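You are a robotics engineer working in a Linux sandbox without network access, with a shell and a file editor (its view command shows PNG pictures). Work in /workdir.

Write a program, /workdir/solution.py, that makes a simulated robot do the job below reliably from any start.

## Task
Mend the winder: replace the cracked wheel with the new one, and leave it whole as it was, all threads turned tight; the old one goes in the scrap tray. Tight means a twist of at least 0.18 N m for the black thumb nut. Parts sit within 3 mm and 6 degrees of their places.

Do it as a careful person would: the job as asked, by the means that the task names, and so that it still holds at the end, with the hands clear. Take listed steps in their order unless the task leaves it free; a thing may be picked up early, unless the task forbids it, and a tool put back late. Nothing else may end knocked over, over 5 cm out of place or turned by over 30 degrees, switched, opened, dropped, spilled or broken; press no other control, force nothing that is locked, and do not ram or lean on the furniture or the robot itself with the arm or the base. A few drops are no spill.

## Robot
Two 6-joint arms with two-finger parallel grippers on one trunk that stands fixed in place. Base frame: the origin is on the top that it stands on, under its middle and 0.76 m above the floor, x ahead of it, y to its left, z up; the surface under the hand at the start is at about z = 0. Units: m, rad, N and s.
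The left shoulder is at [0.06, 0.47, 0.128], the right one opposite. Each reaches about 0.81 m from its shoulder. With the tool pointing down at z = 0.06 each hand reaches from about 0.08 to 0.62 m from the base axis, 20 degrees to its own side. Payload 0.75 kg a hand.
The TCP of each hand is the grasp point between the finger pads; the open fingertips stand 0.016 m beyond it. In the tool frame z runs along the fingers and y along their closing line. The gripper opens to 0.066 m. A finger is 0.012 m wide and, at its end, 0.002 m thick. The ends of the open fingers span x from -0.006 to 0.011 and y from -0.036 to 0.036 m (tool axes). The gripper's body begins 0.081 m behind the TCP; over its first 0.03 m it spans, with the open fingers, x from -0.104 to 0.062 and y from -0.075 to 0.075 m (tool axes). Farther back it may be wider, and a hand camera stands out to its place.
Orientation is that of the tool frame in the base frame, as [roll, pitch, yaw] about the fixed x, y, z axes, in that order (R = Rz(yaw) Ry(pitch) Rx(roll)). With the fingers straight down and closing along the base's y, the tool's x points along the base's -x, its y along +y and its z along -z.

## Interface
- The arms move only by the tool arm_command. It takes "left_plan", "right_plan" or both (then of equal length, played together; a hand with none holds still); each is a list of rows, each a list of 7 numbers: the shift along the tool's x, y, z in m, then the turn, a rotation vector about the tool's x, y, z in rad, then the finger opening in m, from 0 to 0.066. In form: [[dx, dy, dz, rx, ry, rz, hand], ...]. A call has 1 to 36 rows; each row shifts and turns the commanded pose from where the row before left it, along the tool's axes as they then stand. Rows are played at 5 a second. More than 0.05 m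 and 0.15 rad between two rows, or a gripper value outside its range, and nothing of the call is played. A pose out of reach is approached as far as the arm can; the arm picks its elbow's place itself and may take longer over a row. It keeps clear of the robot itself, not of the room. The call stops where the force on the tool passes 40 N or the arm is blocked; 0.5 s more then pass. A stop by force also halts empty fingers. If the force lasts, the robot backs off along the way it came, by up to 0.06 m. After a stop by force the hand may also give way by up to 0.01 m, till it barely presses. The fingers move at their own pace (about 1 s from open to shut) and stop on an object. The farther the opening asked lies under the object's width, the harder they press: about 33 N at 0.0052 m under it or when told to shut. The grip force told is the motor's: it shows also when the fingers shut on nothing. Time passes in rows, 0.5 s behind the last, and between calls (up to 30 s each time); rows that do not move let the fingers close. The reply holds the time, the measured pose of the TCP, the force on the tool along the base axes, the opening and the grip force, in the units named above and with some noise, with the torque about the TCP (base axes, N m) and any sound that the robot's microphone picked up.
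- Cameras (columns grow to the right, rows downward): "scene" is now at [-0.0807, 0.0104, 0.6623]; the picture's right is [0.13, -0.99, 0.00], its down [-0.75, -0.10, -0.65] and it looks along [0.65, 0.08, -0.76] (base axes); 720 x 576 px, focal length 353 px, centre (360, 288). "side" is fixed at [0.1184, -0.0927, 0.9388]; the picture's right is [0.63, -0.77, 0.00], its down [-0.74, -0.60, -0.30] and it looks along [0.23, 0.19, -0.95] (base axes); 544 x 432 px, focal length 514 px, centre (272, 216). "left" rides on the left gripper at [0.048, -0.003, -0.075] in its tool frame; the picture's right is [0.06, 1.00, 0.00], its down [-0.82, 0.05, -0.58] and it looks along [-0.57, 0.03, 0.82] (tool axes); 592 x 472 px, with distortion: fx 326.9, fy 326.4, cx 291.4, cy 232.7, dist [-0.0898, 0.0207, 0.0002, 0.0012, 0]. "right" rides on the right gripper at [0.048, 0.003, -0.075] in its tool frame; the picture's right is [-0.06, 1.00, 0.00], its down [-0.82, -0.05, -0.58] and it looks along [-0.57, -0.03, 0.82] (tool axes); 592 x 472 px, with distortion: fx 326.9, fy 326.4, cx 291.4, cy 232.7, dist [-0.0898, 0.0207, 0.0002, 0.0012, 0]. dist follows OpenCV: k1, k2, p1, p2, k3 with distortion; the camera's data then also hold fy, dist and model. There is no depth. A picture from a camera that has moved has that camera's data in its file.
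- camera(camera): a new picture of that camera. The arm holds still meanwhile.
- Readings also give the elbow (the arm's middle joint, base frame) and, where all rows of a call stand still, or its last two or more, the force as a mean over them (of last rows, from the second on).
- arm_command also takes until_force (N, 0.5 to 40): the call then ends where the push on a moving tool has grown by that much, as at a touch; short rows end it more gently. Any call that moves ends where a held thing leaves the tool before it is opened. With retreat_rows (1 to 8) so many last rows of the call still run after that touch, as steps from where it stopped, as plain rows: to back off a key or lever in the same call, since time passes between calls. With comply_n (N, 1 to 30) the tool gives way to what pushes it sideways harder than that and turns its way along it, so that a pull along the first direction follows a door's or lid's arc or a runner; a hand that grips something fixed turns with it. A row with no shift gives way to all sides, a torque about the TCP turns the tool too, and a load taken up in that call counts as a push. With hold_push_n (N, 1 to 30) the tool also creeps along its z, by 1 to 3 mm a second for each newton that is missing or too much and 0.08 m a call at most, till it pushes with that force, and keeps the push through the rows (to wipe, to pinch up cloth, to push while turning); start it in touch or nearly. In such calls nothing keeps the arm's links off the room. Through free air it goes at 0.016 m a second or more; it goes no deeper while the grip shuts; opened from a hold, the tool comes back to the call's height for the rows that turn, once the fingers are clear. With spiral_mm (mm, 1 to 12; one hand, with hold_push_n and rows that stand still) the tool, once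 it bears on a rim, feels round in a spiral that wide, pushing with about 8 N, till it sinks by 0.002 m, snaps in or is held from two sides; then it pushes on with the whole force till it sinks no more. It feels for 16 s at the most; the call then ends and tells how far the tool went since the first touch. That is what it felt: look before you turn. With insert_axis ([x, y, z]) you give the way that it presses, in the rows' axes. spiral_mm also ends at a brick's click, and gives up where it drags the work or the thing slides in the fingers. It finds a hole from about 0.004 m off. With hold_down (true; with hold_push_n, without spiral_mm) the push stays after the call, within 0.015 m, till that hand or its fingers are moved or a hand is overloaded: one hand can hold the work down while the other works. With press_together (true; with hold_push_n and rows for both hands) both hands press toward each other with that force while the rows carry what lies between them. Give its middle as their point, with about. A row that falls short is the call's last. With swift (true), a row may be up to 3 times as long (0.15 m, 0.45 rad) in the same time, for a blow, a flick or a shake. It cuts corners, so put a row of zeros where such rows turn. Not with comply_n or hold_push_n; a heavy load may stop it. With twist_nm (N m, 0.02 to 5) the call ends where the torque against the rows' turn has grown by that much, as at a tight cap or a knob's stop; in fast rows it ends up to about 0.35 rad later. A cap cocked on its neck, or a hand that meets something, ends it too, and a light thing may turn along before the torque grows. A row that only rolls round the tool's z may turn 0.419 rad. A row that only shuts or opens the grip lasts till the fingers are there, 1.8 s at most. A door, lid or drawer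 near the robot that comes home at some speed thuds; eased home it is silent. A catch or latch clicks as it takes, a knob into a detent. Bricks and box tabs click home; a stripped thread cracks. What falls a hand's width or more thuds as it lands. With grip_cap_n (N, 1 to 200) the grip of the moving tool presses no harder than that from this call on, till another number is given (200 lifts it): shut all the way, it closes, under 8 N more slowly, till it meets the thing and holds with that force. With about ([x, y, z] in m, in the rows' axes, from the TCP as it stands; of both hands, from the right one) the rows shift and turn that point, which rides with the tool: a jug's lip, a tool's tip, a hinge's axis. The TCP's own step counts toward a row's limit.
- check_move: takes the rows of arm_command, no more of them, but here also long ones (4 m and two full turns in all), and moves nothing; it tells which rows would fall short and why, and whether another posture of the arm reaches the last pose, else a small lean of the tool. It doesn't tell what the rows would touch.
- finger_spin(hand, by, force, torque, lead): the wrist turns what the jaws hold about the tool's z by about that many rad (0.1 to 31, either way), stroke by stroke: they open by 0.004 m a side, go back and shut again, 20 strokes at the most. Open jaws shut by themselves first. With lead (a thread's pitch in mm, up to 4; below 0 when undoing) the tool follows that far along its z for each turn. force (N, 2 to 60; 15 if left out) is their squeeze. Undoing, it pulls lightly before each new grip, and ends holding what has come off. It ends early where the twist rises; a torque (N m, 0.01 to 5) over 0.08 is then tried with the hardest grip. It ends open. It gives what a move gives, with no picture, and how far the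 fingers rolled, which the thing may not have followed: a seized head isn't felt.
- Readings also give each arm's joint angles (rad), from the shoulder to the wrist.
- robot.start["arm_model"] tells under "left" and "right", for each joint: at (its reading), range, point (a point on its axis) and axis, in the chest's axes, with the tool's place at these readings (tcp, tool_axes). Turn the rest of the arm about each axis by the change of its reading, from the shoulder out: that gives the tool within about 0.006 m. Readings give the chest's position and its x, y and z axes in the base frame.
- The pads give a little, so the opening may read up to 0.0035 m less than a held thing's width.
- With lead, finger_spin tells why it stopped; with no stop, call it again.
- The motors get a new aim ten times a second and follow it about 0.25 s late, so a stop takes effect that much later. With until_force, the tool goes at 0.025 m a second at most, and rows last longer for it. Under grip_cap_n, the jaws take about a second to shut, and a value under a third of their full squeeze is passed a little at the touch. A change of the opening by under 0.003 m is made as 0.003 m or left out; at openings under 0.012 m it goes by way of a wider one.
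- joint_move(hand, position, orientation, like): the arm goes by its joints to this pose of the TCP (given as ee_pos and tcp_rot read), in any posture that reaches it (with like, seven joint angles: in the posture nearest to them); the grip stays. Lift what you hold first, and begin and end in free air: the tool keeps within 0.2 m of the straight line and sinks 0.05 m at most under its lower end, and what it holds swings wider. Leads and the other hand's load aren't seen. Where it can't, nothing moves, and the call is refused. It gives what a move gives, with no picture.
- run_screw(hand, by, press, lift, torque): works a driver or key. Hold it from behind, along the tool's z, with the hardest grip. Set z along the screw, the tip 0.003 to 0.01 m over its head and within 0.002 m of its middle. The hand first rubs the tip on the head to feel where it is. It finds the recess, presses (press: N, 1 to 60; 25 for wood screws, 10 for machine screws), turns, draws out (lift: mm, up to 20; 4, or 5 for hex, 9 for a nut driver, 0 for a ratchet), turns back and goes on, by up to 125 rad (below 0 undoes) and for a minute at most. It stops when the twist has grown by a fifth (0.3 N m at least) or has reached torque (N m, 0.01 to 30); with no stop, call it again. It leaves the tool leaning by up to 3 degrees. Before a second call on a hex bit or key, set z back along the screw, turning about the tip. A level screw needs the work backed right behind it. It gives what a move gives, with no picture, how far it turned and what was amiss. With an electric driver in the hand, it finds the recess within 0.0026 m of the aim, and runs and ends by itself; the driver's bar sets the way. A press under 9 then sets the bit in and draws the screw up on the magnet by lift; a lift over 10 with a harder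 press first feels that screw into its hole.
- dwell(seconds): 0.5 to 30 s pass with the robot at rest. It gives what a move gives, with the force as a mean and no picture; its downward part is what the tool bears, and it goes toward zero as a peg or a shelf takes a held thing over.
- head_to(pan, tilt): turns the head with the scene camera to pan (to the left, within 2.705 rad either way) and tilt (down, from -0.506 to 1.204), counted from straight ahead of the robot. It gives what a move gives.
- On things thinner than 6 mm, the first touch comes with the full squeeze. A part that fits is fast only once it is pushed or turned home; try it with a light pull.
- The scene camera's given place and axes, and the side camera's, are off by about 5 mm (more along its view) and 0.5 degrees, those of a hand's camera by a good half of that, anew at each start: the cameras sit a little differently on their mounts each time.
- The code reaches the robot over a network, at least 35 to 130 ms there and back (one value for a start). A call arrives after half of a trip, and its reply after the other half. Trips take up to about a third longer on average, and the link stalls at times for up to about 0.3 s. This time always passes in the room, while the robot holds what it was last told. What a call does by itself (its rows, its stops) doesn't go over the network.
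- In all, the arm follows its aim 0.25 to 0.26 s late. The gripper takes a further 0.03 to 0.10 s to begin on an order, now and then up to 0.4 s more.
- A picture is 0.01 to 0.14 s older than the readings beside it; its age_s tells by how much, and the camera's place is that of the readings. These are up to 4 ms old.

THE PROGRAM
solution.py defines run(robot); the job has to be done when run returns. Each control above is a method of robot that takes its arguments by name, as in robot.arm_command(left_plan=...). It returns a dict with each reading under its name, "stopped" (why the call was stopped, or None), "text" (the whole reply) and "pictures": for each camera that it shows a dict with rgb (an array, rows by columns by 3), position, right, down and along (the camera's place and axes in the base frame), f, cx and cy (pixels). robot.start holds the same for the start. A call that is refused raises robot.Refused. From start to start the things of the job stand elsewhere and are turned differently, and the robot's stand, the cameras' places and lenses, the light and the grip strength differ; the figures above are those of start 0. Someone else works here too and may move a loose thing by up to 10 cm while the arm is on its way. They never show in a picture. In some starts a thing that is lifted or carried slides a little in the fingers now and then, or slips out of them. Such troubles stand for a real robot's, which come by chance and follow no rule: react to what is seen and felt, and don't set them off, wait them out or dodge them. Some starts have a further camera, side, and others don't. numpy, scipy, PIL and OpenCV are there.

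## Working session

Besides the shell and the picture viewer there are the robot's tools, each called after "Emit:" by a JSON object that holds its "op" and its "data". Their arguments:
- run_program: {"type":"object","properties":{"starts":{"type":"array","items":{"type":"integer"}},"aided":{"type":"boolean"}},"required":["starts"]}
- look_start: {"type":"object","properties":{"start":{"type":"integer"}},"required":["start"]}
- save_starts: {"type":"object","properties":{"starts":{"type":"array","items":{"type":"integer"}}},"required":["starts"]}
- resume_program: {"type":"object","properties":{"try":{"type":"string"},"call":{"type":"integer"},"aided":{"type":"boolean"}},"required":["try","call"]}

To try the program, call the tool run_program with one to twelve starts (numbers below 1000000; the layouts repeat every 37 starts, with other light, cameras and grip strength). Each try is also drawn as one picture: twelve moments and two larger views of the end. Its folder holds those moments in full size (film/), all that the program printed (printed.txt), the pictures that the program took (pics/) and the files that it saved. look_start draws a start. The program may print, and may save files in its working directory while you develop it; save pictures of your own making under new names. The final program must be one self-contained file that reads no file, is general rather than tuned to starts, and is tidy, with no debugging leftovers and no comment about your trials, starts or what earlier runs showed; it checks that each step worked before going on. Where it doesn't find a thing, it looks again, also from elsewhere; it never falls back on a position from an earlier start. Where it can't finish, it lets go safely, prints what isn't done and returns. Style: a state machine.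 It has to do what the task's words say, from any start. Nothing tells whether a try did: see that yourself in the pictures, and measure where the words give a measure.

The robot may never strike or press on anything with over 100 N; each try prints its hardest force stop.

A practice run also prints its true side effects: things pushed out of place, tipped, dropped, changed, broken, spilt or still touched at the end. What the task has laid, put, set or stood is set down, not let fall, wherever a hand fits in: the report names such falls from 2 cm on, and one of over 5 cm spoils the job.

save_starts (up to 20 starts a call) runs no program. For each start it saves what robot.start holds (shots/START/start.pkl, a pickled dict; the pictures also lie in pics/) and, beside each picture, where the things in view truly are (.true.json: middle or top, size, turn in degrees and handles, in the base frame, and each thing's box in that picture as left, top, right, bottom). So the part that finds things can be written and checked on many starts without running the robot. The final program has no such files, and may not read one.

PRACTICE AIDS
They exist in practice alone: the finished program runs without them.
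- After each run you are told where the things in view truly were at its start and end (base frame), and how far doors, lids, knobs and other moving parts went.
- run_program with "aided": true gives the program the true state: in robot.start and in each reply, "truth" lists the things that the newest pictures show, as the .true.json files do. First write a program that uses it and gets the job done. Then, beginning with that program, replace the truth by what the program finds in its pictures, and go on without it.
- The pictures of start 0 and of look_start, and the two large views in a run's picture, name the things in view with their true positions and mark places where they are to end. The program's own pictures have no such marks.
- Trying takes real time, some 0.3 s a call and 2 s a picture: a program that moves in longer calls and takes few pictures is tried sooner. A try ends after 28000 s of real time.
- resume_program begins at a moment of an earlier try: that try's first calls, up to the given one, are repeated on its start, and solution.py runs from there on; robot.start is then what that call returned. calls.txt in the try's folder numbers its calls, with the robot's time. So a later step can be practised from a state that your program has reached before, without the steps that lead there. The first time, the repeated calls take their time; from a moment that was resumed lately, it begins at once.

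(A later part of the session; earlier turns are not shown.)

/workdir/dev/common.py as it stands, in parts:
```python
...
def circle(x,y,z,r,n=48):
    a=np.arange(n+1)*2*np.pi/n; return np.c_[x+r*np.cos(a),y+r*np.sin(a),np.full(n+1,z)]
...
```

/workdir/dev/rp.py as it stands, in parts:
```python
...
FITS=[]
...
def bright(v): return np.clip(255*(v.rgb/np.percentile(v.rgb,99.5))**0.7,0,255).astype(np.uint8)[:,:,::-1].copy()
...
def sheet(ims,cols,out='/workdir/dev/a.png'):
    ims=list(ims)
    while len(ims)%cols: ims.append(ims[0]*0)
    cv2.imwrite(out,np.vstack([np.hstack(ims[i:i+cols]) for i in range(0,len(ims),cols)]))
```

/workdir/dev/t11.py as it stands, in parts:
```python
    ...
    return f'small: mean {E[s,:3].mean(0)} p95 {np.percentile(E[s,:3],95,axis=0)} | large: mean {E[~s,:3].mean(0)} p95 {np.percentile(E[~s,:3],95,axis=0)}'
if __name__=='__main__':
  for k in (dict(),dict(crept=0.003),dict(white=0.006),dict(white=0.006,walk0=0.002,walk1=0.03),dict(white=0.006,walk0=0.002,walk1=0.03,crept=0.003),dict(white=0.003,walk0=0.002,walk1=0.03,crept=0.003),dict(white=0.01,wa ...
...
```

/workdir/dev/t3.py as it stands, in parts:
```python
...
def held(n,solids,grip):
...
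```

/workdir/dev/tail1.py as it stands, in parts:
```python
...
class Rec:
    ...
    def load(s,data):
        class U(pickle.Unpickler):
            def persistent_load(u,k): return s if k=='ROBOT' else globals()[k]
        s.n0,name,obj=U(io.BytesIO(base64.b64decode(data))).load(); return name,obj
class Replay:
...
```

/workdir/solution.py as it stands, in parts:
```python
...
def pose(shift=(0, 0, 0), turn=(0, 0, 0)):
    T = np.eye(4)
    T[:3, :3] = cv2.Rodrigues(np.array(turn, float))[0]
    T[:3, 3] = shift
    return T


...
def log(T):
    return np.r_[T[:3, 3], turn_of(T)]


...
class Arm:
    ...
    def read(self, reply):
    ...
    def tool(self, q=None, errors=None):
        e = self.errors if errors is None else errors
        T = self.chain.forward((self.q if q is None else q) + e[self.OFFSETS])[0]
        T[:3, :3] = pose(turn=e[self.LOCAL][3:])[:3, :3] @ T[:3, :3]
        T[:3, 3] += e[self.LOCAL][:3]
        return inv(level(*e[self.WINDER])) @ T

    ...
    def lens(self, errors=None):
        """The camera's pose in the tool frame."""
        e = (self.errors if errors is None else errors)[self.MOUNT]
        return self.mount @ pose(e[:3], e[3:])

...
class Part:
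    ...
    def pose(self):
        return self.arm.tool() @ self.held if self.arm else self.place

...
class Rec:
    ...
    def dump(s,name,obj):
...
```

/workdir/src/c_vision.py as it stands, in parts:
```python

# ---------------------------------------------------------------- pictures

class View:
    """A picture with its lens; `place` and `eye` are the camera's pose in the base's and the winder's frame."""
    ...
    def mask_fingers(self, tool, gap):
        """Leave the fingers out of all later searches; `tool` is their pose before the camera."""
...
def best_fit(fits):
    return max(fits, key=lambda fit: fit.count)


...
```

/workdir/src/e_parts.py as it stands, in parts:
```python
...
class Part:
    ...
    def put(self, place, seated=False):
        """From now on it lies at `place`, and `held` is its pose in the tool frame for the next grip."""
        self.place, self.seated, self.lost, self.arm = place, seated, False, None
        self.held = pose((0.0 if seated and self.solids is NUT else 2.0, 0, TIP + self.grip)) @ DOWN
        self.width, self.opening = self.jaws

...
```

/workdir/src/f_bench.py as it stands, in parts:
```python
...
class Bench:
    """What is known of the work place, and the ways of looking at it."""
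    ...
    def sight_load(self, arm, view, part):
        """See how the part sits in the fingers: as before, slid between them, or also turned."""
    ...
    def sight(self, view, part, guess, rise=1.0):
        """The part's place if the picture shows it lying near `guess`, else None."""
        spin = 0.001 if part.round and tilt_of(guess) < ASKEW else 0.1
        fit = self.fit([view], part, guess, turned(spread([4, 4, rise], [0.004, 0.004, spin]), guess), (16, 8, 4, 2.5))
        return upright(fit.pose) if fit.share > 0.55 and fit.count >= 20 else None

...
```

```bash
                    arm.play(arm.rows_bearing(pull - 0.003) + arm.rows_still(2))
            if arm.height() - before > 4:
                nut.place = raised(nut.place, arm.height() - before)
                return self.carry_off(arm, nut)
            self.thread(nut, -2 * SWEEP)
        raise Trouble(f'the {nut.name} does not come off')

    def screw_down(self, arm, nut):
        """Turn the nut in steps that shorten as its twist grows, till a fresh grip finds it tight."""
        free, twists, aim = [0.05], [], TIGHT + 0.08
        for _ in range(15):
            self.wind_back(arm, nut, -SWEEP)
            rows, step = arm.rows_bearing(arm.friction[1, SHOULDER]), 0.06
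            twists.append(0.0)
            while arm.roll() + step < SWEEP + 0.1 and min(twists[-2:]) < aim - 0.02:
                arm.play(rows + arm.rows_rolling(step))
                self.thread(nut, step)
                twist = arm.twist()
                if twist < 0.12:
                    free.append(twist)
                twists.append(twist - max(np.median(free), 0))
                longest = 0.12 if max(twists[-8:]) > 0.14 else 0.38
                rows, step = [], np.clip((aim - twists[-1]) / SEAT_RATE, 0.03, longest)
            if arm.roll() < 0.3 - SWEEP:
                print(f'The {nut.name} is tight, at about {np.mean(twists[-2:]):.2f} N m.')
                arm.play(arm.rows_bearing())
                return arm.grip(nut.opening)
        self.unscrew(arm, nut)
        raise Trouble(f'the {nut.name} did not come tight')
EOF
cat > src/h_job.py <<'EOF'


# ---------------------------------------------------------------- the job

SETBACKS = 12
STEPS = dict(undo_nuts='undoing the thumb nuts', lift_bridge='lifting the bridge off',
             scrap_wheel='putting the cracked wheel in the scrap tray', fit_wheel='fitting the new wheel',
             fit_bridge='putting the bridge back', screw_nuts='tightening the thumb nuts',
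             withdraw='drawing the hands back')


class Job(Hands):
    """The state machine. Each state does what is still to do of its step and names the next state.

    After a setback it goes through recover, survey, search and tidy back to the step at hand.
    """

    def __init__(self, robot):
        super().__init__(robot)
        self.step, self.tight, self.setbacks = 'undo_nuts', [], 0

    def run(self, state='survey'):
        while state != 'done':
            if state in STEPS:
                self.step = state
            state = self.attempt(getattr(self, state)) or ('recover' if self.setbacks <= SETBACKS else 'give_up')

    def attempt(self, action, *arguments):
        try:
            return action(*arguments)
        except (Trouble, self.robot.Refused, np.linalg.LinAlgError) as trouble:
            print(f'Setback in {action.__name__}: {trouble}.')
            self.setbacks += 1
            return None

    def survey(self):
        """Find the winder and the bare board in the scene picture, with the arms out of the way."""
        for arm in sorted(self.arms, key=lambda arm: arm is not self.active):
            self.rest(arm)
        view = self.overview()
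        for pan, tilt in ((0, 0.95), (0.5, 0.9), (-0.5, 0.9), (0, 0.7)):
            if view is None:
                self.robot.head_to(pan=pan, tilt=tilt)
                view = self.overview()
        if view is None:
            raise Trouble('the winder is not to be seen')
        winder = view.place @ inv(view.eye)
        shift = np.eye(4) if self.scene is None else self.scene.eye @ inv(self.scene.place) @ winder
        if norm(shift[:2, 3]) + 150 * abs(yaw_of(shift)) > 6:
            for part in self.parts:
                part.lost |= not (part.seated or part.arm)
        for arm in self.arms:
            arm.assume_winder(winder)
        self.scene = view
        self.chart_board()
        for part in self.parts:
            if part.place is None:
                for place in self.candidates(part)[:1]:
                    part.put(place)
        return 'search'

    def search(self):
        """Empty the hands and find whatever is missing."""
        for part in self.parts:
            if part.arm:
                self.lay_down(part)
        for part in self.parts:
            if part.lost:
                self.hunt(part)
        return 'tidy'

    def tidy(self):
        """Stand whatever lies awkwardly upright on the board."""
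        for part in self.parts:
            for _ in range(4):
                if self.awkward(part):
                    self.retrieve(part)
                    self.hunt(part)
            if self.awkward(part):
                raise Trouble(f'the {part.name} does not come to stand upright')
        return self.step

    def undo_nuts(self):
        for nut in self.nuts:
            if nut.seated:
                arm = self.hand_for(*(each.seat for each in self.nuts), self.tray.place)
                self.approach(arm, nut)
                self.unscrew(arm, nut)
                self.park(nut)
        return 'lift_bridge'

    def lift_bridge(self):
        if self.bridge.seated:
            self.take(self.hand_for(self.bridge.seat), self.bridge)
            self.park(self.bridge)
        return 'scrap_wheel'

    def scrap_wheel(self):
        if self.in_tray(self.old):
            return 'fit_wheel'
        self.fetch(self.old, self.tray.place)
        arm = self.old.arm
        for _ in range(4):
            place = self.facing(arm, self.old, raised(self.tray.place, 4))
            self.travel(arm, self.old.tool_at(place))
            if self.find(arm, self.tray) > 10:
                continue
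            arm.move(raised(self.old.tool_at(place), 32))
            if self.find(arm, self.tray) > 10:
                continue
            self.set_down(self.old, place)
            self.find(arm, self.old)
            self.find(arm, self.tray)
            if self.in_tray(self.old):
                return 'fit_wheel'
            break
        raise Trouble('the scrap tray does not stay in place')

    def fit_wheel(self):
        if not self.new.seated:
            self.fetch(self.new, self.new.seat)
            self.slide_home(self.new)
        return 'fit_bridge'

    def fit_bridge(self):
        if not self.bridge.seated:
            self.fetch(self.bridge, self.bridge.seat)
            self.slide_home(self.bridge)
        return 'screw_nuts'

    def screw_nuts(self):
        for nut in self.nuts:
            if nut in self.tight:
                continue
            if nut.seated:
                arm = self.hand_for(nut.seat)
                self.approach(arm, nut)
            else:
                self.fetch(nut, nut.seat)
                arm = nut.arm
                self.slip_on(nut)
                arm.sink(nut.held[:3, 3], nut.seat[2, 3] + THREAD, press=2)
                self.let_go(nut, seated=True)
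                nut.place = raised(nut.seat, THREAD)
            self.screw_down(arm, nut)
            self.check_seat(arm, nut)
            self.tight.append(nut)
        return 'withdraw'

    def withdraw(self):
        if self.active:
            self.rest(self.active)
        print('The winder is mended and the cracked wheel lies in the scrap tray.')
        return 'done'

    def recover(self):
        """Free the hands from whatever they touch, and doubt the place of the part in work."""
        for arm in self.arms:
            self.ease(arm)
        if self.in_work and not self.in_work.arm and self.in_work not in self.tight:
            self.in_work.lost = True
        self.in_work = None
        return 'survey'

    def ease(self, arm):
        """Stop pressing, and open the fingers unless they still carry a part."""
        part = self.carried(arm)
        if part:
            arm.play(arm.rows_bearing() + arm.rows_still(3))
            if arm.gap < part.width - 4:
                part.put(part.pose())
                part.lost = True
        elif arm.opening < 28:
            arm.grip(min(max(arm.gap + 9, 28), 66))

    def give_up(self):
        """Set down what is held, draw the hands back and tell what is left to do."""
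        for arm in sorted(self.arms, key=lambda arm: arm is not self.active):
            self.attempt(self.ease, arm)
            for way in (self.lay_down, self.lower):
                if self.carried(arm):
                    self.attempt(way, self.carried(arm))
            self.attempt(self.rest, arm)
        print('Not done: ' + ', '.join(list(STEPS.values())[list(STEPS).index(self.step):]) + '.')
        return 'done'

    def lower(self, part):
        """Let the part down onto whatever is under it."""
        for _ in range(40):
            z = part.arm.height() - 8
            if part.arm.sink(TIPS, z, press=4) > z + 5:
                break
        self.let_go(part)


def run(robot):
    Job(robot).run()
EOF
python3 - <<'EOF'
p='/workdir/src/a_geom.py'; s=open(p).read()
s=s.replace("import math\n","import math\nfrom copy import copy\n",1)
s=s.replace('''def wrap(''','''def upright(T):
    """T, with a slight tilt taken for none."""
    return level(*T[:3, 3], yaw_of(T)) if tilt_of(T) < ASKEW else T


def wrap(''')
s=s.replace('''DOWN = np.diag([-1.0, 1.0, -1.0, 1.0])
''','''DOWN = np.diag([-1.0, 1.0, -1.0, 1.0])
ASKEW = 0.07
''')
open(p,'w').write(s)
p='/workdir/src/e_parts.py'; s=open(p).read()
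s=s.replace("ASKEW = 0.07        # a part that tilts less than this stands upright\n","")
open(p,'w').write(s)

p='/workdir/dev/tail1.py'; s=open(p).read()
s=s.replace("('NUT','BRIDGE','TRAY','WINDER','BOARD')","('NUT','BRIDGE','TRAY','TRAY_SHELL','WINDER','BOARD')")
s=s.replace("tilt {math.degrees(tilt_of(T)):.1f}","tilt {180-math.degrees(tilt_of(T)):.1f}")
s=s.replace("return f'{x[:3,3]}/{yaw_of(x):.2f}'","return f'{x[:3,3]}/{yaw_of(x):.2f}'+(f'/t{math.degrees(tilt_of(x)):.0f}' if tilt_of(x)>0.01 else '')")
s=s.replace("p.held[:3,3]-p.hold()[:3,3]","p.held[:3,3]-(2,0,TIP+p.grip)")
s=s.replace("v.eye=arm.eye(); v.scenery","v.scenery")
s=s.replace("""traced(Bench,'sight',lambda s,r,n,arm,v,p,g,*a:f'{p.name} {r} {fits()} {show(p.place)} from {show(g)}',False)
traced(Bench,'candidates',lambda s,r,n,v,e,p,*a:f'{p.name} {[show(x) for x in r]}',False)
traced(Bench,'overview',lambda s,r,n:fits()+' '+(show(r[0].place@inv(r[1])) if r else 'none'),False)
traced(Bench,'free_place',lambda s,r,n,*a:show(r),False)
""","""traced(Bench,'sight',lambda s,r,n,v,p,g,*a:f'{p.name} {r is not None} {fits()} {show(r)} from {show(g)}',False)
traced(Bench,'sight_fingers',lambda s,r,n,arm,*a:f'{arm.side} {arm.fingers_known} {fits()} {arm.errors[arm.MOUNT][:3]}',False)
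traced(Bench,'candidates',lambda s,r,n,p:f'{p.name} {[show(x) for x in r]}',False)
traced(Bench,'overview',lambda s,r,n:fits()+' '+(show(r.place@inv(r.eye)) if r else 'none'),False)
traced(Bench,'free_places',lambda s,r,n,*a:f'{len(r)} '+show(r[0]),False)
def located(s,r,n,views,p,c):
    k=len(views)+1; rows=[(sum(2*f.count-f.total for f in LAST[i+1:i+k]),i) for i in range(0,len(LAST),k)]
    t=' | '.join(f'{sc} {show(LAST[i].pose)} '+','.join(f'{f.count}/{f.total}' for f in LAST[i+1:i+k]) for sc,i in sorted(rows)[::-1][:3]); LAST.clear()
    return f'{p.name} round {np.array(c)} -> {show(r)} :: {t}'
traced(Bench,'locate',located,False)
traced(Bench,'best_reach',lambda s,r,n,arm,p,o:f'{arm.side} {len(o)} options, least {min([x[0] for x in o]+[99]):.2f} -> '+' '.join(show(x) for x in r),False)
""")
s=s.replace("'let_go','hunt','upright')","'let_go','hunt','retrieve','lay_down')")
s=s.replace("'inspect','withdraw'","'search','tidy','withdraw'")
s=s.replace("        R.dump(name,self); note('=====',name); return f(self)\n","        R.dump(name,self); note('=====',name); return f(self)\n    g.__name__=name\n")
s=s.replace("def show(x):\n    if isinstance(x,Part)","def show(x):\n    if isinstance(x,np.floating): x=float(x)\n    if isinstance(x,Part)")
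open(p,'w').write(s)
p='/workdir/dev/rp.py'; s=open(p).read()
s=s.replace('''def _fi2(self,view,edges_at,guess,doubt,reaches,start=None):
    _fi(self,view,edges_at,guess,doubt,reaches,start); self.view,self.edges_at,self.guess,self.start,self.call=view,edges_at,guess,start,R.n(); FITS.append(self)''','''def _fi2(self,outlines,guess,doubt,reaches,start=None):
    _fi(self,outlines,guess,doubt,reaches,start); self.outlines,self.guess,self.start,self.call=outlines,guess,start,R.n(); FITS.append(self)''')
i=s.index('def draw('); j=s.index('def sheet(')
s=s[:i]+'''def draw(f,S=1.5,which=('guess','start','pose'),k=0):
    view=f.outlines(f.pose)[k].view
    im=cv2.resize(bright(view),None,fx=S,fy=S,interpolation=cv2.INTER_CUBIC)
    for w,c in (('guess',(0,255,255)),('start',(255,128,0))):
        T=getattr(f,w)
        if w in which and T is not None:
            for p in f.outlines(T)[k].pixels: cv2.circle(im,tuple(np.round((p+.5)*S-.5).astype(int)),1,c,-1)
    i=0
    for e in f.edges:
        if e.view is view and hasattr(f,'good'):
            for p,g in zip(e.pixels,f.good[i:]): cv2.circle(im,tuple(np.round((p+.5)*S-.5).astype(int)),1,(0,255,0) if g else (0,0,255),-1)
        i+=len(e)
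    cv2.putText(im,f'{f.call} {f.share:.2f}/{f.count}',(5,20),0,.6,(255,255,255),2)
    return im
'''+s[j:]
open(p,'w').write(s)
EOF
cp solution.py dev/solution_v3_build.py; dev/mk1.sh; wc -l src/*.py
cd dev; cat > t14.py <<'EOF'
exec(open('rp.py').read())
import time
for rn in sys.argv[1:]:
    t=time.time(); replay(rn); print(rn,time.time()-t); print('\n'.join(x[:200] for x in TR))
EOF
python3 t14.py 020_start26; cat t9.py
```

```text
built
   85 src/a_geom.py
   92 src/b_model.py
  309 src/c_vision.py
  352 src/d_arm.py
   78 src/e_parts.py
  281 src/f_bench.py
  320 src/g_hands.py
  197 src/h_job.py
 1714 total
020_start26 6.317513704299927
   0     0 ===== survey
   0     0 rest left
   1     4 rest right
   3     8 overview: 0.94/162 [313.7   1.8   5. ]/-0.01
   3     8 candidates: scrap tray ['[  2. 196.   9.]/-0.00']
   3     8 candidates: new wheel ['[ -18. -186.    9.]/-0.00']
   3     8 ===== search
   3     8 ===== tidy
   3     8 ===== undo_nuts
   3     8 calibrate left
   5    17  look 0.98/334 0.41/146 0.45/149 0.40/142 jump [8.5 0.2 1.2] tip [ -1.5  21.4 154.1] yaw -0.02 tilt 6.5 gap 66.0
   7    22  look 0.93/280 0.44/128 0.92/279 0.92/279 jump [-2.9  2.5 -0. ] tip [ -3.5   4.3 113.6] yaw -1.49 tilt 1.0 gap 66.0
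   9    26  look 0.94/351 0.94/351 0.94/351 0.94/351 jump [-0.8 -0.5 -1. ] tip [-0.2  1.5 97.9] yaw 0.01 tilt 0.6 gap 66.0
   9    26  sight_fingers: left True 1.00/84 1.00/84 1.00/84 1.00/84 [-2.5  3.1  0.2]
   9    26 approach left far nut
  11    28  look 0.93/300 jump [-1.   0.2 -0.4] tip [40.4 -0.1 80.9] yaw -0.00 tilt 0.2 gap 36.0
import pickle,sys,glob,os,numpy as np
from multiprocessing import Pool
def one(run):
    g={}
    exec(open(f'/workdir/runs/{run}/solution.py').read(),g)
    Arm=g['Arm']; rec=[]
    _f=Arm.follow
    def f(s,path,free=True,relax=True,**o):
        q0=s.q.copy(); fr=s.friction.copy()
        way,before,start=np.zeros(6),s.q,s.q
        for q in path:
            now=np.where(np.abs(q-before)>3e-4,np.sign(q-before),0); start=np.where(now*way<0,before,start); way,before=np.where(now,now,way),np.where(now,q,before)
        _f(s,path,free,relax,**o)
        rec.append(dict(n=g['R'].n(),side=s.side,q0=q0,q=s.q.copy(),end=path[-1],way=way,start=start,lead=path[-1]+fr[0]+way*fr[1],free=free,relax=relax,fr=fr,path=np.array(path)))
    Arm.follow=f
    r=g['Replay'](f'/workdir/runs/{run}/log.pkl')
    try: g['run'](r)
    except g['Replay'].End: pass
    return run,rec
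runs=[os.path.basename(d) for d in sorted(glob.glob('/workdir/runs/01[89]_*'))]
with Pool(os.cpu_count()) as p: out=dict(p.map(one,runs))
pickle.dump(out,open('follow.pkl','wb')); print({k:len(v) for k,v in out.items()})
```

```bash
cd /workdir/dev; cat > t15.py <<'EOF'
import pickle,sys,glob,os,numpy as np
from multiprocessing import Pool
def one(run):
    g={}
    exec(open(f'/workdir/runs/{run}/solution.py').read(),g)
    B=g['Bench']; rec=[]
    def snap(s,arm,part): return dict(n=len(g['R'].log),side=arm.side,tool=arm.tool(),lens=arm.lens(),gap=arm.gap,board=s.board,name=part.name,held=part.held.copy(),parts={p.name:(None if p.lost else p.pose()) for p in s.parts})
    _f=B.sight_load
    def f(s,arm,view,part):
        d=snap(s,arm,part); r=_f(s,arm,view,part); rec.append({**d,'kind':'load','after':part.held.copy(),'share':r.share}); return r
    B.sight_load=f
    _s=B.sight
    def h(s,arm,view,part,guess,rise=1.0):
        d=snap(s,arm,part); r=_s(s,arm,view,part,guess,rise); rec.append({**d,'kind':'sight','guess':guess,'rise':rise,'ok':r,'after':part.place.copy()}); return r
    B.sight=h
    r=g['Replay'](f'/workdir/runs/{run}/log.pkl')
    try: g['run'](r)
    except g['Replay'].End: pass
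    return run,rec
runs=[os.path.basename(d) for d in sorted(glob.glob('/workdir/runs/01[89]_*')+glob.glob('/workdir/runs/020_*'))]
with Pool(2) as p: out=dict(p.map(one,runs))
pickle.dump(out,open('sights.pkl','wb')); print({k:len(v) for k,v in out.items()})
EOF
time OMP_NUM_THREADS=1 python3 t15.py | tail -3
```

```text
Setback in undo_nuts: the left arm was stopped: stopped in row 11 (left hand): the held thing left the tool; the commanded pose is now the measured one.
Giving up.
{'018_start1': 42, '018_start10': 42, '018_start12': 42, '018_start13': 48, '018_start3': 42, '018_start7': 42, '018_start8': 40, '018_start9': 42, '019_start14': 42, '019_start15': 42, '019_start16': 42, '019_start17': 42, '019_start18': 42, '019_start19': 42, '019_start20': 42, '019_start21': 45, '019_start23': 48, '019_start24': 36, '020_start24': 42, '020_start25': 42, '020_start26': 9, '020_start27': 42, '020_start28': 31, '020_start29': 42, '020_start30': 42, '020_start31': 42, '020_start32': 36, '020_start33': 0, '020_start34': 47, '020_start35': 42}
real	4m14.568s
user	7m51.036s
sys	0m10.471s
```

```bash
cd /workdir/dev; cat > t16.py <<'EOF'
exec(open('rp.py').read())
S=pickle.load(open('sights.pkl','rb'))
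class Rb: pass
class A:
    def __init__(s,d): s.d=d; s.gap=d['gap']
    def tool(s): return s.d['tool']
R=Rec(Replay('/workdir/runs/020_start24/log.pkl'))
def case(rn,d,lg,st):
    rb=Rb(); rb.start=st; b=Bench(rb); b.board=d['board']
    for p in b.parts:
        p.put(d['parts'][p.name]); p.lost=p.place is None
    part=[p for p in b.parts if p.name==d['name']][0]
    pic=lg[d['n']-1][2]['pictures'][d['side']]
    v=View({**pic,'rgb':cv2.imdecode(pic['rgb'],1)}); v.mask_fingers(inv(d['lens']),d['gap']); v.eye=d['tool']@d['lens']
    FITS.clear()
    if d['kind']=='load':
        part.arm=A(d); part.held=d['held']; b.sight_load(part.arm,v,part); return part.held,list(FITS)
    return b.sight(v,part,d['guess'],d['rise']),list(FITS)
if __name__=='__main__':
  stats={}
  for rn,recs in S.items():
    st,lg,cp=pickle.load(open(f'/workdir/runs/{rn}/log.pkl','rb'))
    for d in recs:
        r,fs=case(rn,d,lg,st); f=best_fit(fs)
        key=(d['kind'],d['name'].split()[-1]); stats.setdefault(key,[]).append((f.share,f.count))
        dif=None if r is None else norm(r[:3,3]-d['after'][:3,3])
        if dif is None or dif>1.5 or f.share<0.7 or (d['kind']=='load' and norm(r[:3,3]-d['held'][:3,3])>3.5):
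            print(rn,d['n'],key,d.get('ok',d.get('share')),' '.join(f'{f.share:.2f}/{f.count}' for f in fs),None if r is None else (r[:3,3]-d['after'][:3,3],r[:3,3]-d.get('guess',d['held'])[:3,3]))
  for k,v in stats.items(): print(k,len(v),np.percentile(np.array(v)[:,0]*100,[0,5,50]),np.percentile(np.array(v)[:,1],[0,5,50]))
EOF
time python3 t16.py | cut -c1-170
```

```text
018_start1 153 ('load', 'bridge') 0.6942446043165468 0.67/187 0.67/187 (array([-0.3,  0. ,  0.5]), array([-0.5,  0.2,  0.6]))
018_start10 158 ('load', 'bridge') 0.6554307116104869 0.67/178 0.68/181 (array([-0.1, -0. ,  0.3]), array([ 0.5, -0.1, -0.2]))
018_start10 231 ('load', 'bridge') 0.5802919708029197 0.57/155 0.57/155 (array([-0. , -0. ,  0.2]), array([ 0.1, -0. , -0.9]))
018_start10 233 ('load', 'bridge') 0.6556776556776557 0.64/174 0.63/173 (array([ 0.3,  0. , -0.4]), array([ 0.3,  0. , -0.4]))
018_start12 216 ('load', 'bridge') 0.5799256505576208 0.59/159 0.59/159 (array([-0.1, -0. ,  0.5]), array([-0.5, -0. , -0.1]))
018_start12 218 ('load', 'bridge') 0.6578947368421053 0.67/178 0.67/178 (array([-0.1, -0. ,  0.2]), array([ 0.2, -0. ,  0.1]))
018_start12 237 ('load', 'nut') 0.9076923076923077 0.68/59 0.68/59 (array([-0., -0.,  0.]), array([-0.2,  0.1,  0.2]))
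018_start13 287 ('sight', 'bridge') True 0.83/215 (array([ 0.1, -1.3, -1.5]), array([-0. , -1. , -0.8]))
018_start3 214 ('load', 'bridge') 0.6343283582089553 0.64/172 0.64/172 (array([-0.2, -0. ,  0.4]), array([-0.6, -0. ,  0.2]))
018_start3 216 ('load', 'bridge') 0.6741573033707865 0.64/171 0.65/172 (array([-0. , -0. ,  0.4]), array([-0.2, -0. ,  0.4]))
018_start8 134 ('load', 'bridge') 0.7276119402985075 0.69/186 0.69/186 (array([-0. ,  0. ,  0.4]), array([ 0.3,  0.1, -0.6]))
018_start8 185 ('load', 'wheel') 0.9375 0.94/144 0.93/143 (array([-0.,  0.,  0.]), array([0.6, 0.3, 4. ]))
018_start8 220 ('sight', 'bridge') False 0.50/26 None
018_start8 220 ('sight', 'bridge') True 0.64/39 (array([-0. ,  0.8, -0. ]), array([-0.2, -1.4,  0.1]))
018_start8 222 ('sight', 'bridge') False 0.48/31 None
018_start8 222 ('sight', 'bridge') True 0.56/35 (array([ 0.1, -0.2, -0. ]), array([0.9, 0.3, 0. ]))
018_start8 227 ('sight', 'bridge') False 0.53/41 None
018_start8 227 ('sight', 'bridge') False 0.54/42 None
018_start8 227 ('sight', 'bridge') False 0.00/0 None
018_start8 227 ('sight', 'bridge') False 0.00/0 None
018_start8 227 ('sight', 'bridge') False 0.16/13 None
018_start8 240 ('sight', 'bridge') False 0.41/23 None
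018_start8 240 ('sight', 'bridge') True 0.69/44 (array([ 0.5,  0.6, -0. ]), array([-1.1, -0.7,  0.1]))
018_start8 242 ('sight', 'bridge') False 0.42/28 None
018_start8 242 ('sight', 'bridge') False 0.55/37 (array([ 1.1,  2.3, -0. ]), array([-0.9, -1.7,  0.2]))
018_start8 242 ('sight', 'bridge') False 0.00/0 None
018_start8 242 ('sight', 'bridge') False 0.08/6 None
018_start9 166 ('sight', 'bridge') True 0.67/171 (array([ 0.2, -0.3, -0.5]), array([ 0.1,  0.8, -0.5]))
018_start9 231 ('load', 'bridge') 0.5766423357664233 0.64/174 0.64/175 (array([ 0.5,  0. , -0.3]), array([ 0.7, -0. , -0.9]))
018_start9 233 ('load', 'bridge') 0.6263736263736264 0.68/185 0.69/188 (array([ 0.7,  0. , -0.6]), array([ 0.6, -0. , -0.6]))
018_start9 240 ('sight', 'bridge') True 0.64/152 (array([0.2, 0.1, 2. ]), array([-0.1,  0.4,  1. ]))
019_start14 213 ('load', 'wheel') 0.9851851851851852 0.94/136 0.95/138 (array([ 0.1, -0.1, -1.1]), array([0.4, 0.1, 7. ]))
019_start14 264 ('load', 'nut') 0.9375 0.69/60 0.69/60 (array([-0.,  0.,  0.]), array([-0.2,  0.1,  0.1]))
019_start15 166 ('load', 'bridge') 0.8241758241758241 0.80/221 0.80/220 (array([ 1. , -0.1, -1.2]), array([ 0.3, -0.1, -0.3]))
019_start16 145 ('load', 'bridge') 0.8022813688212928 0.81/215 0.81/215 (array([ 1.1, -0.1, -2.2]), array([ 0.7, -0.1, -1.5]))
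019_start16 208 ('sight', 'bridge') True 0.70/182 (array([-0. , -0. ,  0.1]), array([-0.2,  0.2, -0.8]))
019_start16 214 ('load', 'bridge') 0.6944444444444444 0.69/174 0.69/173 (array([-0.1, -0. ,  0.3]), array([ 1.3,  0.1, -1.5]))
019_start17 241 ('load', 'bridge') 0.6410256410256411 0.64/172 0.63/171 (array([ 0.4,  0. , -0.6]), array([ 0.4,  0.1, -1. ]))
019_start17 244 ('load', 'bridge') 0.7043795620437956 0.69/187 0.69/187 (array([ 0.3,  0. , -0.6]), array([ 0.4,  0. , -0.7]))
019_start17 444 ('sight', 'nut') True 0.67/56 (array([-0. , -0.1,  0.2]), array([ 0.3,  0.3, -1.7]))
019_start18 173 ('sight', 'bridge') True 0.70/184 (array([-0.1,  0. ,  0.1]), array([ 0.4, -0.4, -0.5]))
019_start18 231 ('sight', 'bridge') True 0.82/219 (array([-0. , -0.9,  1.4]), array([-0.1, -0.1,  0.4]))
019_start18 451 ('load', 'nut') 0.921875 0.69/60 0.69/60 (array([ 0.,  0., -0.]), array([-0.2,  0.1, -0.2]))
019_start19 230 ('load', 'bridge') 0.6213235294117647 0.61/165 0.61/165 (array([-0.1, -0. ,  0.5]), array([-0.6, -0.1, -0.1]))
019_start19 232 ('load', 'bridge') 0.6286764705882353 0.62/169 0.63/171 (array([-0. , -0. ,  0.1]), array([ 0.2, -0. , -0.2]))
019_start20 253 ('load', 'bridge') 0.6397058823529411 0.67/182 0.66/180 (array([-0.2, -0. ,  0.6]), array([-0.3,  0. ,  0.1]))
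019_start20 255 ('load', 'bridge') 0.6948529411764706 0.69/189 0.69/189 (array([-0., -0.,  0.]), array([0., 0., 0.]))
019_start21 227 ('sight', 'bridge') True 0.88/239 (array([-0.1, -1. ,  1.5]), array([ 1.1, -0.8,  0.9]))
019_start21 231 ('sight', 'bridge') True 0.87/236 (array([-0. , -1.2,  1.6]), array([ 0.1, -1. ,  1.4]))
019_start21 237 ('load', 'bridge') 0.6346153846153846 0.64/167 0.65/168 (array([ 0.6, -0. , -0.1]), array([ 0.7, -0.1, -0.9]))
019_start23 176 ('sight', 'bridge') True 0.69/178 (array([ 0.2,  0. , -0. ]), array([-0.2, -3.1, -0.1]))
019_start23 269 ('sight', 'bridge') True 0.69/192 (array([0.2, 0.7, 0.8]), array([ 2. , -2.3, -0.4]))
019_start24 149 ('load', 'bridge') 0.7026022304832714 0.82/218 0.81/217 (array([ 1.1, -0.2, -2.3]), array([-0.2,  0.1, -0.1]))
019_start24 211 ('sight', 'bridge') True 0.67/140 (array([1. , 0.3, 0.7]), array([1.5, 2.2, 0.1]))
019_start24 213 ('sight', 'bridge') False 0.88/247 (array([-0.8, -2.5,  0.1]), array([-0.8, -2.5,  0.1]))
019_start24 215 ('sight', 'bridge') True 0.88/239 (array([-0.3,  2.1,  4.5]), array([-0.7,  0.3,  0.1]))
019_start24 229 ('sight', 'bridge') True 0.56/106 (array([ 1.2,  1. , -0. ]), array([1.9, 4. , 0.2]))
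019_start24 231 ('sight', 'bridge') True 0.85/238 (array([-0.3,  1.6,  3.6]), array([-0.7, -1.9,  2.4]))
019_start24 247 ('sight', 'bridge') False 0.42/78 None
019_start24 251 ('sight', 'bridge') True 0.89/221 (array([-0.3,  1.7,  3.8]), array([-0.3,  0.2, -0. ]))
019_start24 254 ('sight', 'bridge') True 0.43/82 None
019_start24 256 ('sight', 'bridge') True 0.82/227 (array([-0.3,  1.2,  3.4]), array([-0.8, -0.1,  1.9]))
020_start24 128 ('load', 'bridge') 0.7586206896551724 0.62/162 0.66/171 (array([-0.9,  0.1,  2.2]), array([-0.1, -0. , -0.1]))
020_start24 190 ('sight', 'bridge') True 0.67/134 (array([-0., -0., -0.]), array([2. , 1.9, 0.3]))
020_start26 77 ('load', 'nut') 0.828125 0.62/54 0.64/55 (array([-0., -0.,  0.]), array([-2.3,  0.1,  1.5]))
020_start26 189 ('load', 'bridge') 0.75 0.58/158 0.60/162 (array([ 0.1,  0. , -3.1]), array([-0.7,  0.3,  0.4]))
020_start27 430 ('load', 'nut') 0.9508196721311475 0.70/58 0.70/58 (array([ 0., -0., -0.]), array([-0.2,  0. , -0.3]))
020_start28 160 ('load', 'wheel') 0.9539473684210527 0.95/145 0.95/145 (array([-0.,  0.,  0.]), array([0.2, 0. , 3.7]))
020_start28 215 ('load', 'bridge') 0.6884615384615385 0.69/180 0.69/179 (array([-0., -0.,  0.]), array([-0.1,  0.1,  1.4]))
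020_start28 230 ('sight', 'nut') False 0.05/5 None
020_start28 230 ('sight', 'nut') False 0.36/19 None
020_start29 154 ('sight', 'bridge') True 0.63/167 (array([ 0., -0., -0.]), array([ 0.5,  0.1, -1.3]))
020_start29 220 ('load', 'bridge') 0.6156716417910447 0.61/162 0.62/166 (array([ 0.4,  0. , -0.6]), array([-0.1,  0.1, -0.6]))
020_start29 222 ('load', 'bridge') 0.6353383458646616 0.65/172 0.65/171 (array([ 0.1,  0. , -0.2]), array([ 0.6,  0. , -0.9]))
020_start30 214 ('load', 'bridge') 0.6444444444444445 0.64/174 0.64/174 (array([-0., -0., -0.]), array([-0.5, -0. , -0.1]))
020_start30 216 ('load', 'bridge') 0.6642066420664207 0.66/180 0.66/180 (array([-0.,  0., -0.]), array([ 0. , -0. , -0.1]))
020_start31 148 ('load', 'bridge') 0.6870503597122302 0.69/191 0.69/193 (array([ 0., -0., -0.]), array([ 0.5,  0.3, -0.4]))
020_start31 151 ('load', 'bridge') 0.7644927536231884 0.66/181 0.69/190 (array([ 0.2, -0.2, -1.9]), array([-0. , -0.5,  0.6]))
020_start31 211 ('sight', 'bridge') True 0.57/159 (array([ 0., -0., -0.]), array([-0.7,  0. , -0.1]))
020_start31 213 ('sight', 'bridge') True 0.56/165 (array([-0., -0., -0.]), array([-0.2,  0.5,  0.5]))
020_start31 420 ('load', 'nut') 0.9393939393939394 0.70/62 0.70/62 (array([ 0.,  0., -0.]), array([-0.2,  0.1, -0.1]))
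020_start32 65 ('load', 'nut') 0.9152542372881356 0.68/55 0.69/56 (array([-0., -0.,  0.]), array([-0.4,  0.1,  1.5]))
020_start32 117 ('load', 'nut') 0.9824561403508771 0.69/56 0.69/56 (array([ 0., -0., -0.]), array([-0.5,  0.1,  1.1]))
020_start32 138 ('load', 'bridge') 0.6954887218045113 0.69/184 0.69/184 (array([ 0., -0., -0.]), array([ 0.5,  0.1, -0.5]))
020_start32 146 ('sight', 'bridge') True 0.64/172 (array([ 0., -0., -0.]), array([ 0.1,  0.2, -0.9]))
020_start32 159 ('load', 'wheel') 0.9215686274509803 0.92/141 0.92/140 (array([-0.,  0.,  0.]), array([0.2, 0. , 5.2]))
020_start32 200 ('sight', 'bridge') True 0.69/140 (array([ 0., -0.,  0.]), array([ 1.7, -0. , -0.4]))
020_start32 203 ('sight', 'bridge') True 0.67/185 (array([-0., -0.,  0.]), array([ 0.8, -0.1, -0.1]))
020_start32 208 ('sight', 'bridge') True 0.68/189 (array([-0.,  0., -0.]), array([-0.2,  0.9, -0.9]))
020_start32 214 ('load', 'bridge') 0.583969465648855 0.58/153 0.58/152 (array([ 0.,  0., -0.]), array([ 0.5, -0. , -1.3]))
020_start32 216 ('load', 'bridge') 0.6692015209125475 0.67/176 0.67/176 (array([ 0.,  0., -0.]), array([ 0. , -0. , -0.2]))
020_start32 226 ('sight', 'bridge') False 0.21/39 None
020_start32 241 ('load', 'nut') 0.9833333333333333 0.75/67 0.56/47 (array([ 4.2, -0.2, -6.5]), array([ 0.2,  0. , -0.1]))
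020_start34 133 ('load', 'nut') 1.0 0.74/61 0.89/74 (array([-0.5,  0. ,  0.8]), array([-0.5,  0.1,  4.6]))
020_start34 152 ('load', 'bridge') 0.5241635687732342 0.44/117 0.43/116 0.43/116 (array([-0.4, -0.3,  0.8]), array([0., 0., 0.]))
020_start34 157 ('sight', 'bridge') True 0.55/147 (array([ 0., -0., -0.]), array([ 0. , -0.1, -0.8]))
020_start34 214 ('sight', 'bridge') False 0.53/117 None
020_start34 214 ('sight', 'bridge') False 0.54/117 None
020_start34 214 ('sight', 'bridge') True 0.62/90 (array([-0.,  0.,  0.]), array([ 1.5, -4.5,  0.1]))
020_start34 216 ('sight', 'bridge') False 0.33/69 None
020_start34 216 ('sight', 'bridge') True 0.68/109 (array([ 0., -0., -0.]), array([ 0.8,  1.2, -0.3]))
020_start34 229 ('load', 'bridge') 0.6678966789667896 0.66/179 0.64/173 (array([-0., -0., -0.]), array([ 0.7,  0.4, -1.3]))
020_start34 421 ('sight', 'nut') True 0.68/68 (array([ 0.1,  0.2, -0.6]), array([-0.2,  0.3, -1.2]))
('load', 'nut') 263 [64.  72.4 91.5] [55.  59.1 76. ]
('sight', 'nut') 259 [ 4.8 72.7 82.7] [ 5. 57. 83.]
('load', 'bridge') 137 [43.8 62.8 75.9] [117.  167.6 204. ]
('sight', 'bridge') 173 [ 0.  41.9 81.9] [  0.   33.4 198. ]
('load', 'wheel') 172 [83.3 88.3 95.8] [105. 119. 135.]
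('sight', 'tray') 28 [91.1 91.4 96.5] [116.  118.3 128. ]
('sight', 'wheel') 148 [76.4 84.5 93.7] [122. 130. 153.]
real	1m26.660s
user	1m24.874s
sys	0m0.617s
```

```bash
cd /workdir/dev; cat > t17.py <<'EOF'
__name__='x'
exec(open('t16.py').read())
def crop(f,size=(400,400),k=0,raw=False):
    e=f.outlines(f.pose)[k]; px=e.pixels if len(e) else np.array([[296,236.]])
    c=(px.min(0)+px.max(0))/2; h=max(np.ptp(px,axis=0).max()/2+15,40); S=size[0]/2/h
    M=np.array([[S,0,size[0]/2-S*c[0]],[0,S,size[1]/2-S*c[1]]])
    im=cv2.warpAffine(bright(e.view),M,size,flags=cv2.INTER_CUBIC)
    i=0
    for ee in f.edges:
        if ee.view is e.view and not raw and hasattr(f,'good'):
            for p,g in zip(ee.pixels,f.good[i:]): cv2.circle(im,tuple(np.round(M@np.r_[p,1]).astype(int)),1,(0,255,0) if g else (0,0,255),-1)
        i+=len(ee)
    cv2.putText(im,f'{f.share:.2f}/{f.count}',(5,20),0,.6,(255,255,255),2)
    return im
def get(rn,n,k=0):
    st,lg,cp=pickle.load(open(f'/workdir/runs/{rn}/log.pkl','rb'))
    d=[d for d in S[rn] if d['n']==n][k]
    return best_fit(case(rn,d,lg,st)[1])
EOF
cat > t18.py <<'EOF'
exec(open('t17.py').read())
ims=[]
for rn,n in (('020_start34',152),('020_start34',214),('020_start34',216),('020_start31',211),('018_start10',231),('019_start24',247)):
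    f=get(rn,n); ims+=[crop(f,(450,450),raw=True),crop(f,(450,450))]
sheet(ims,4)
ims=[]
for rn,n in (('018_start12',237),('019_start17',444),('020_start32',65),('020_start34',421)):
    f=get(rn,n); ims+=[crop(f,raw=True),crop(f)]
sheet(ims,4,'/workdir/dev/b.png')
EOF
python3 t18.py
```

```text
(no output)
```

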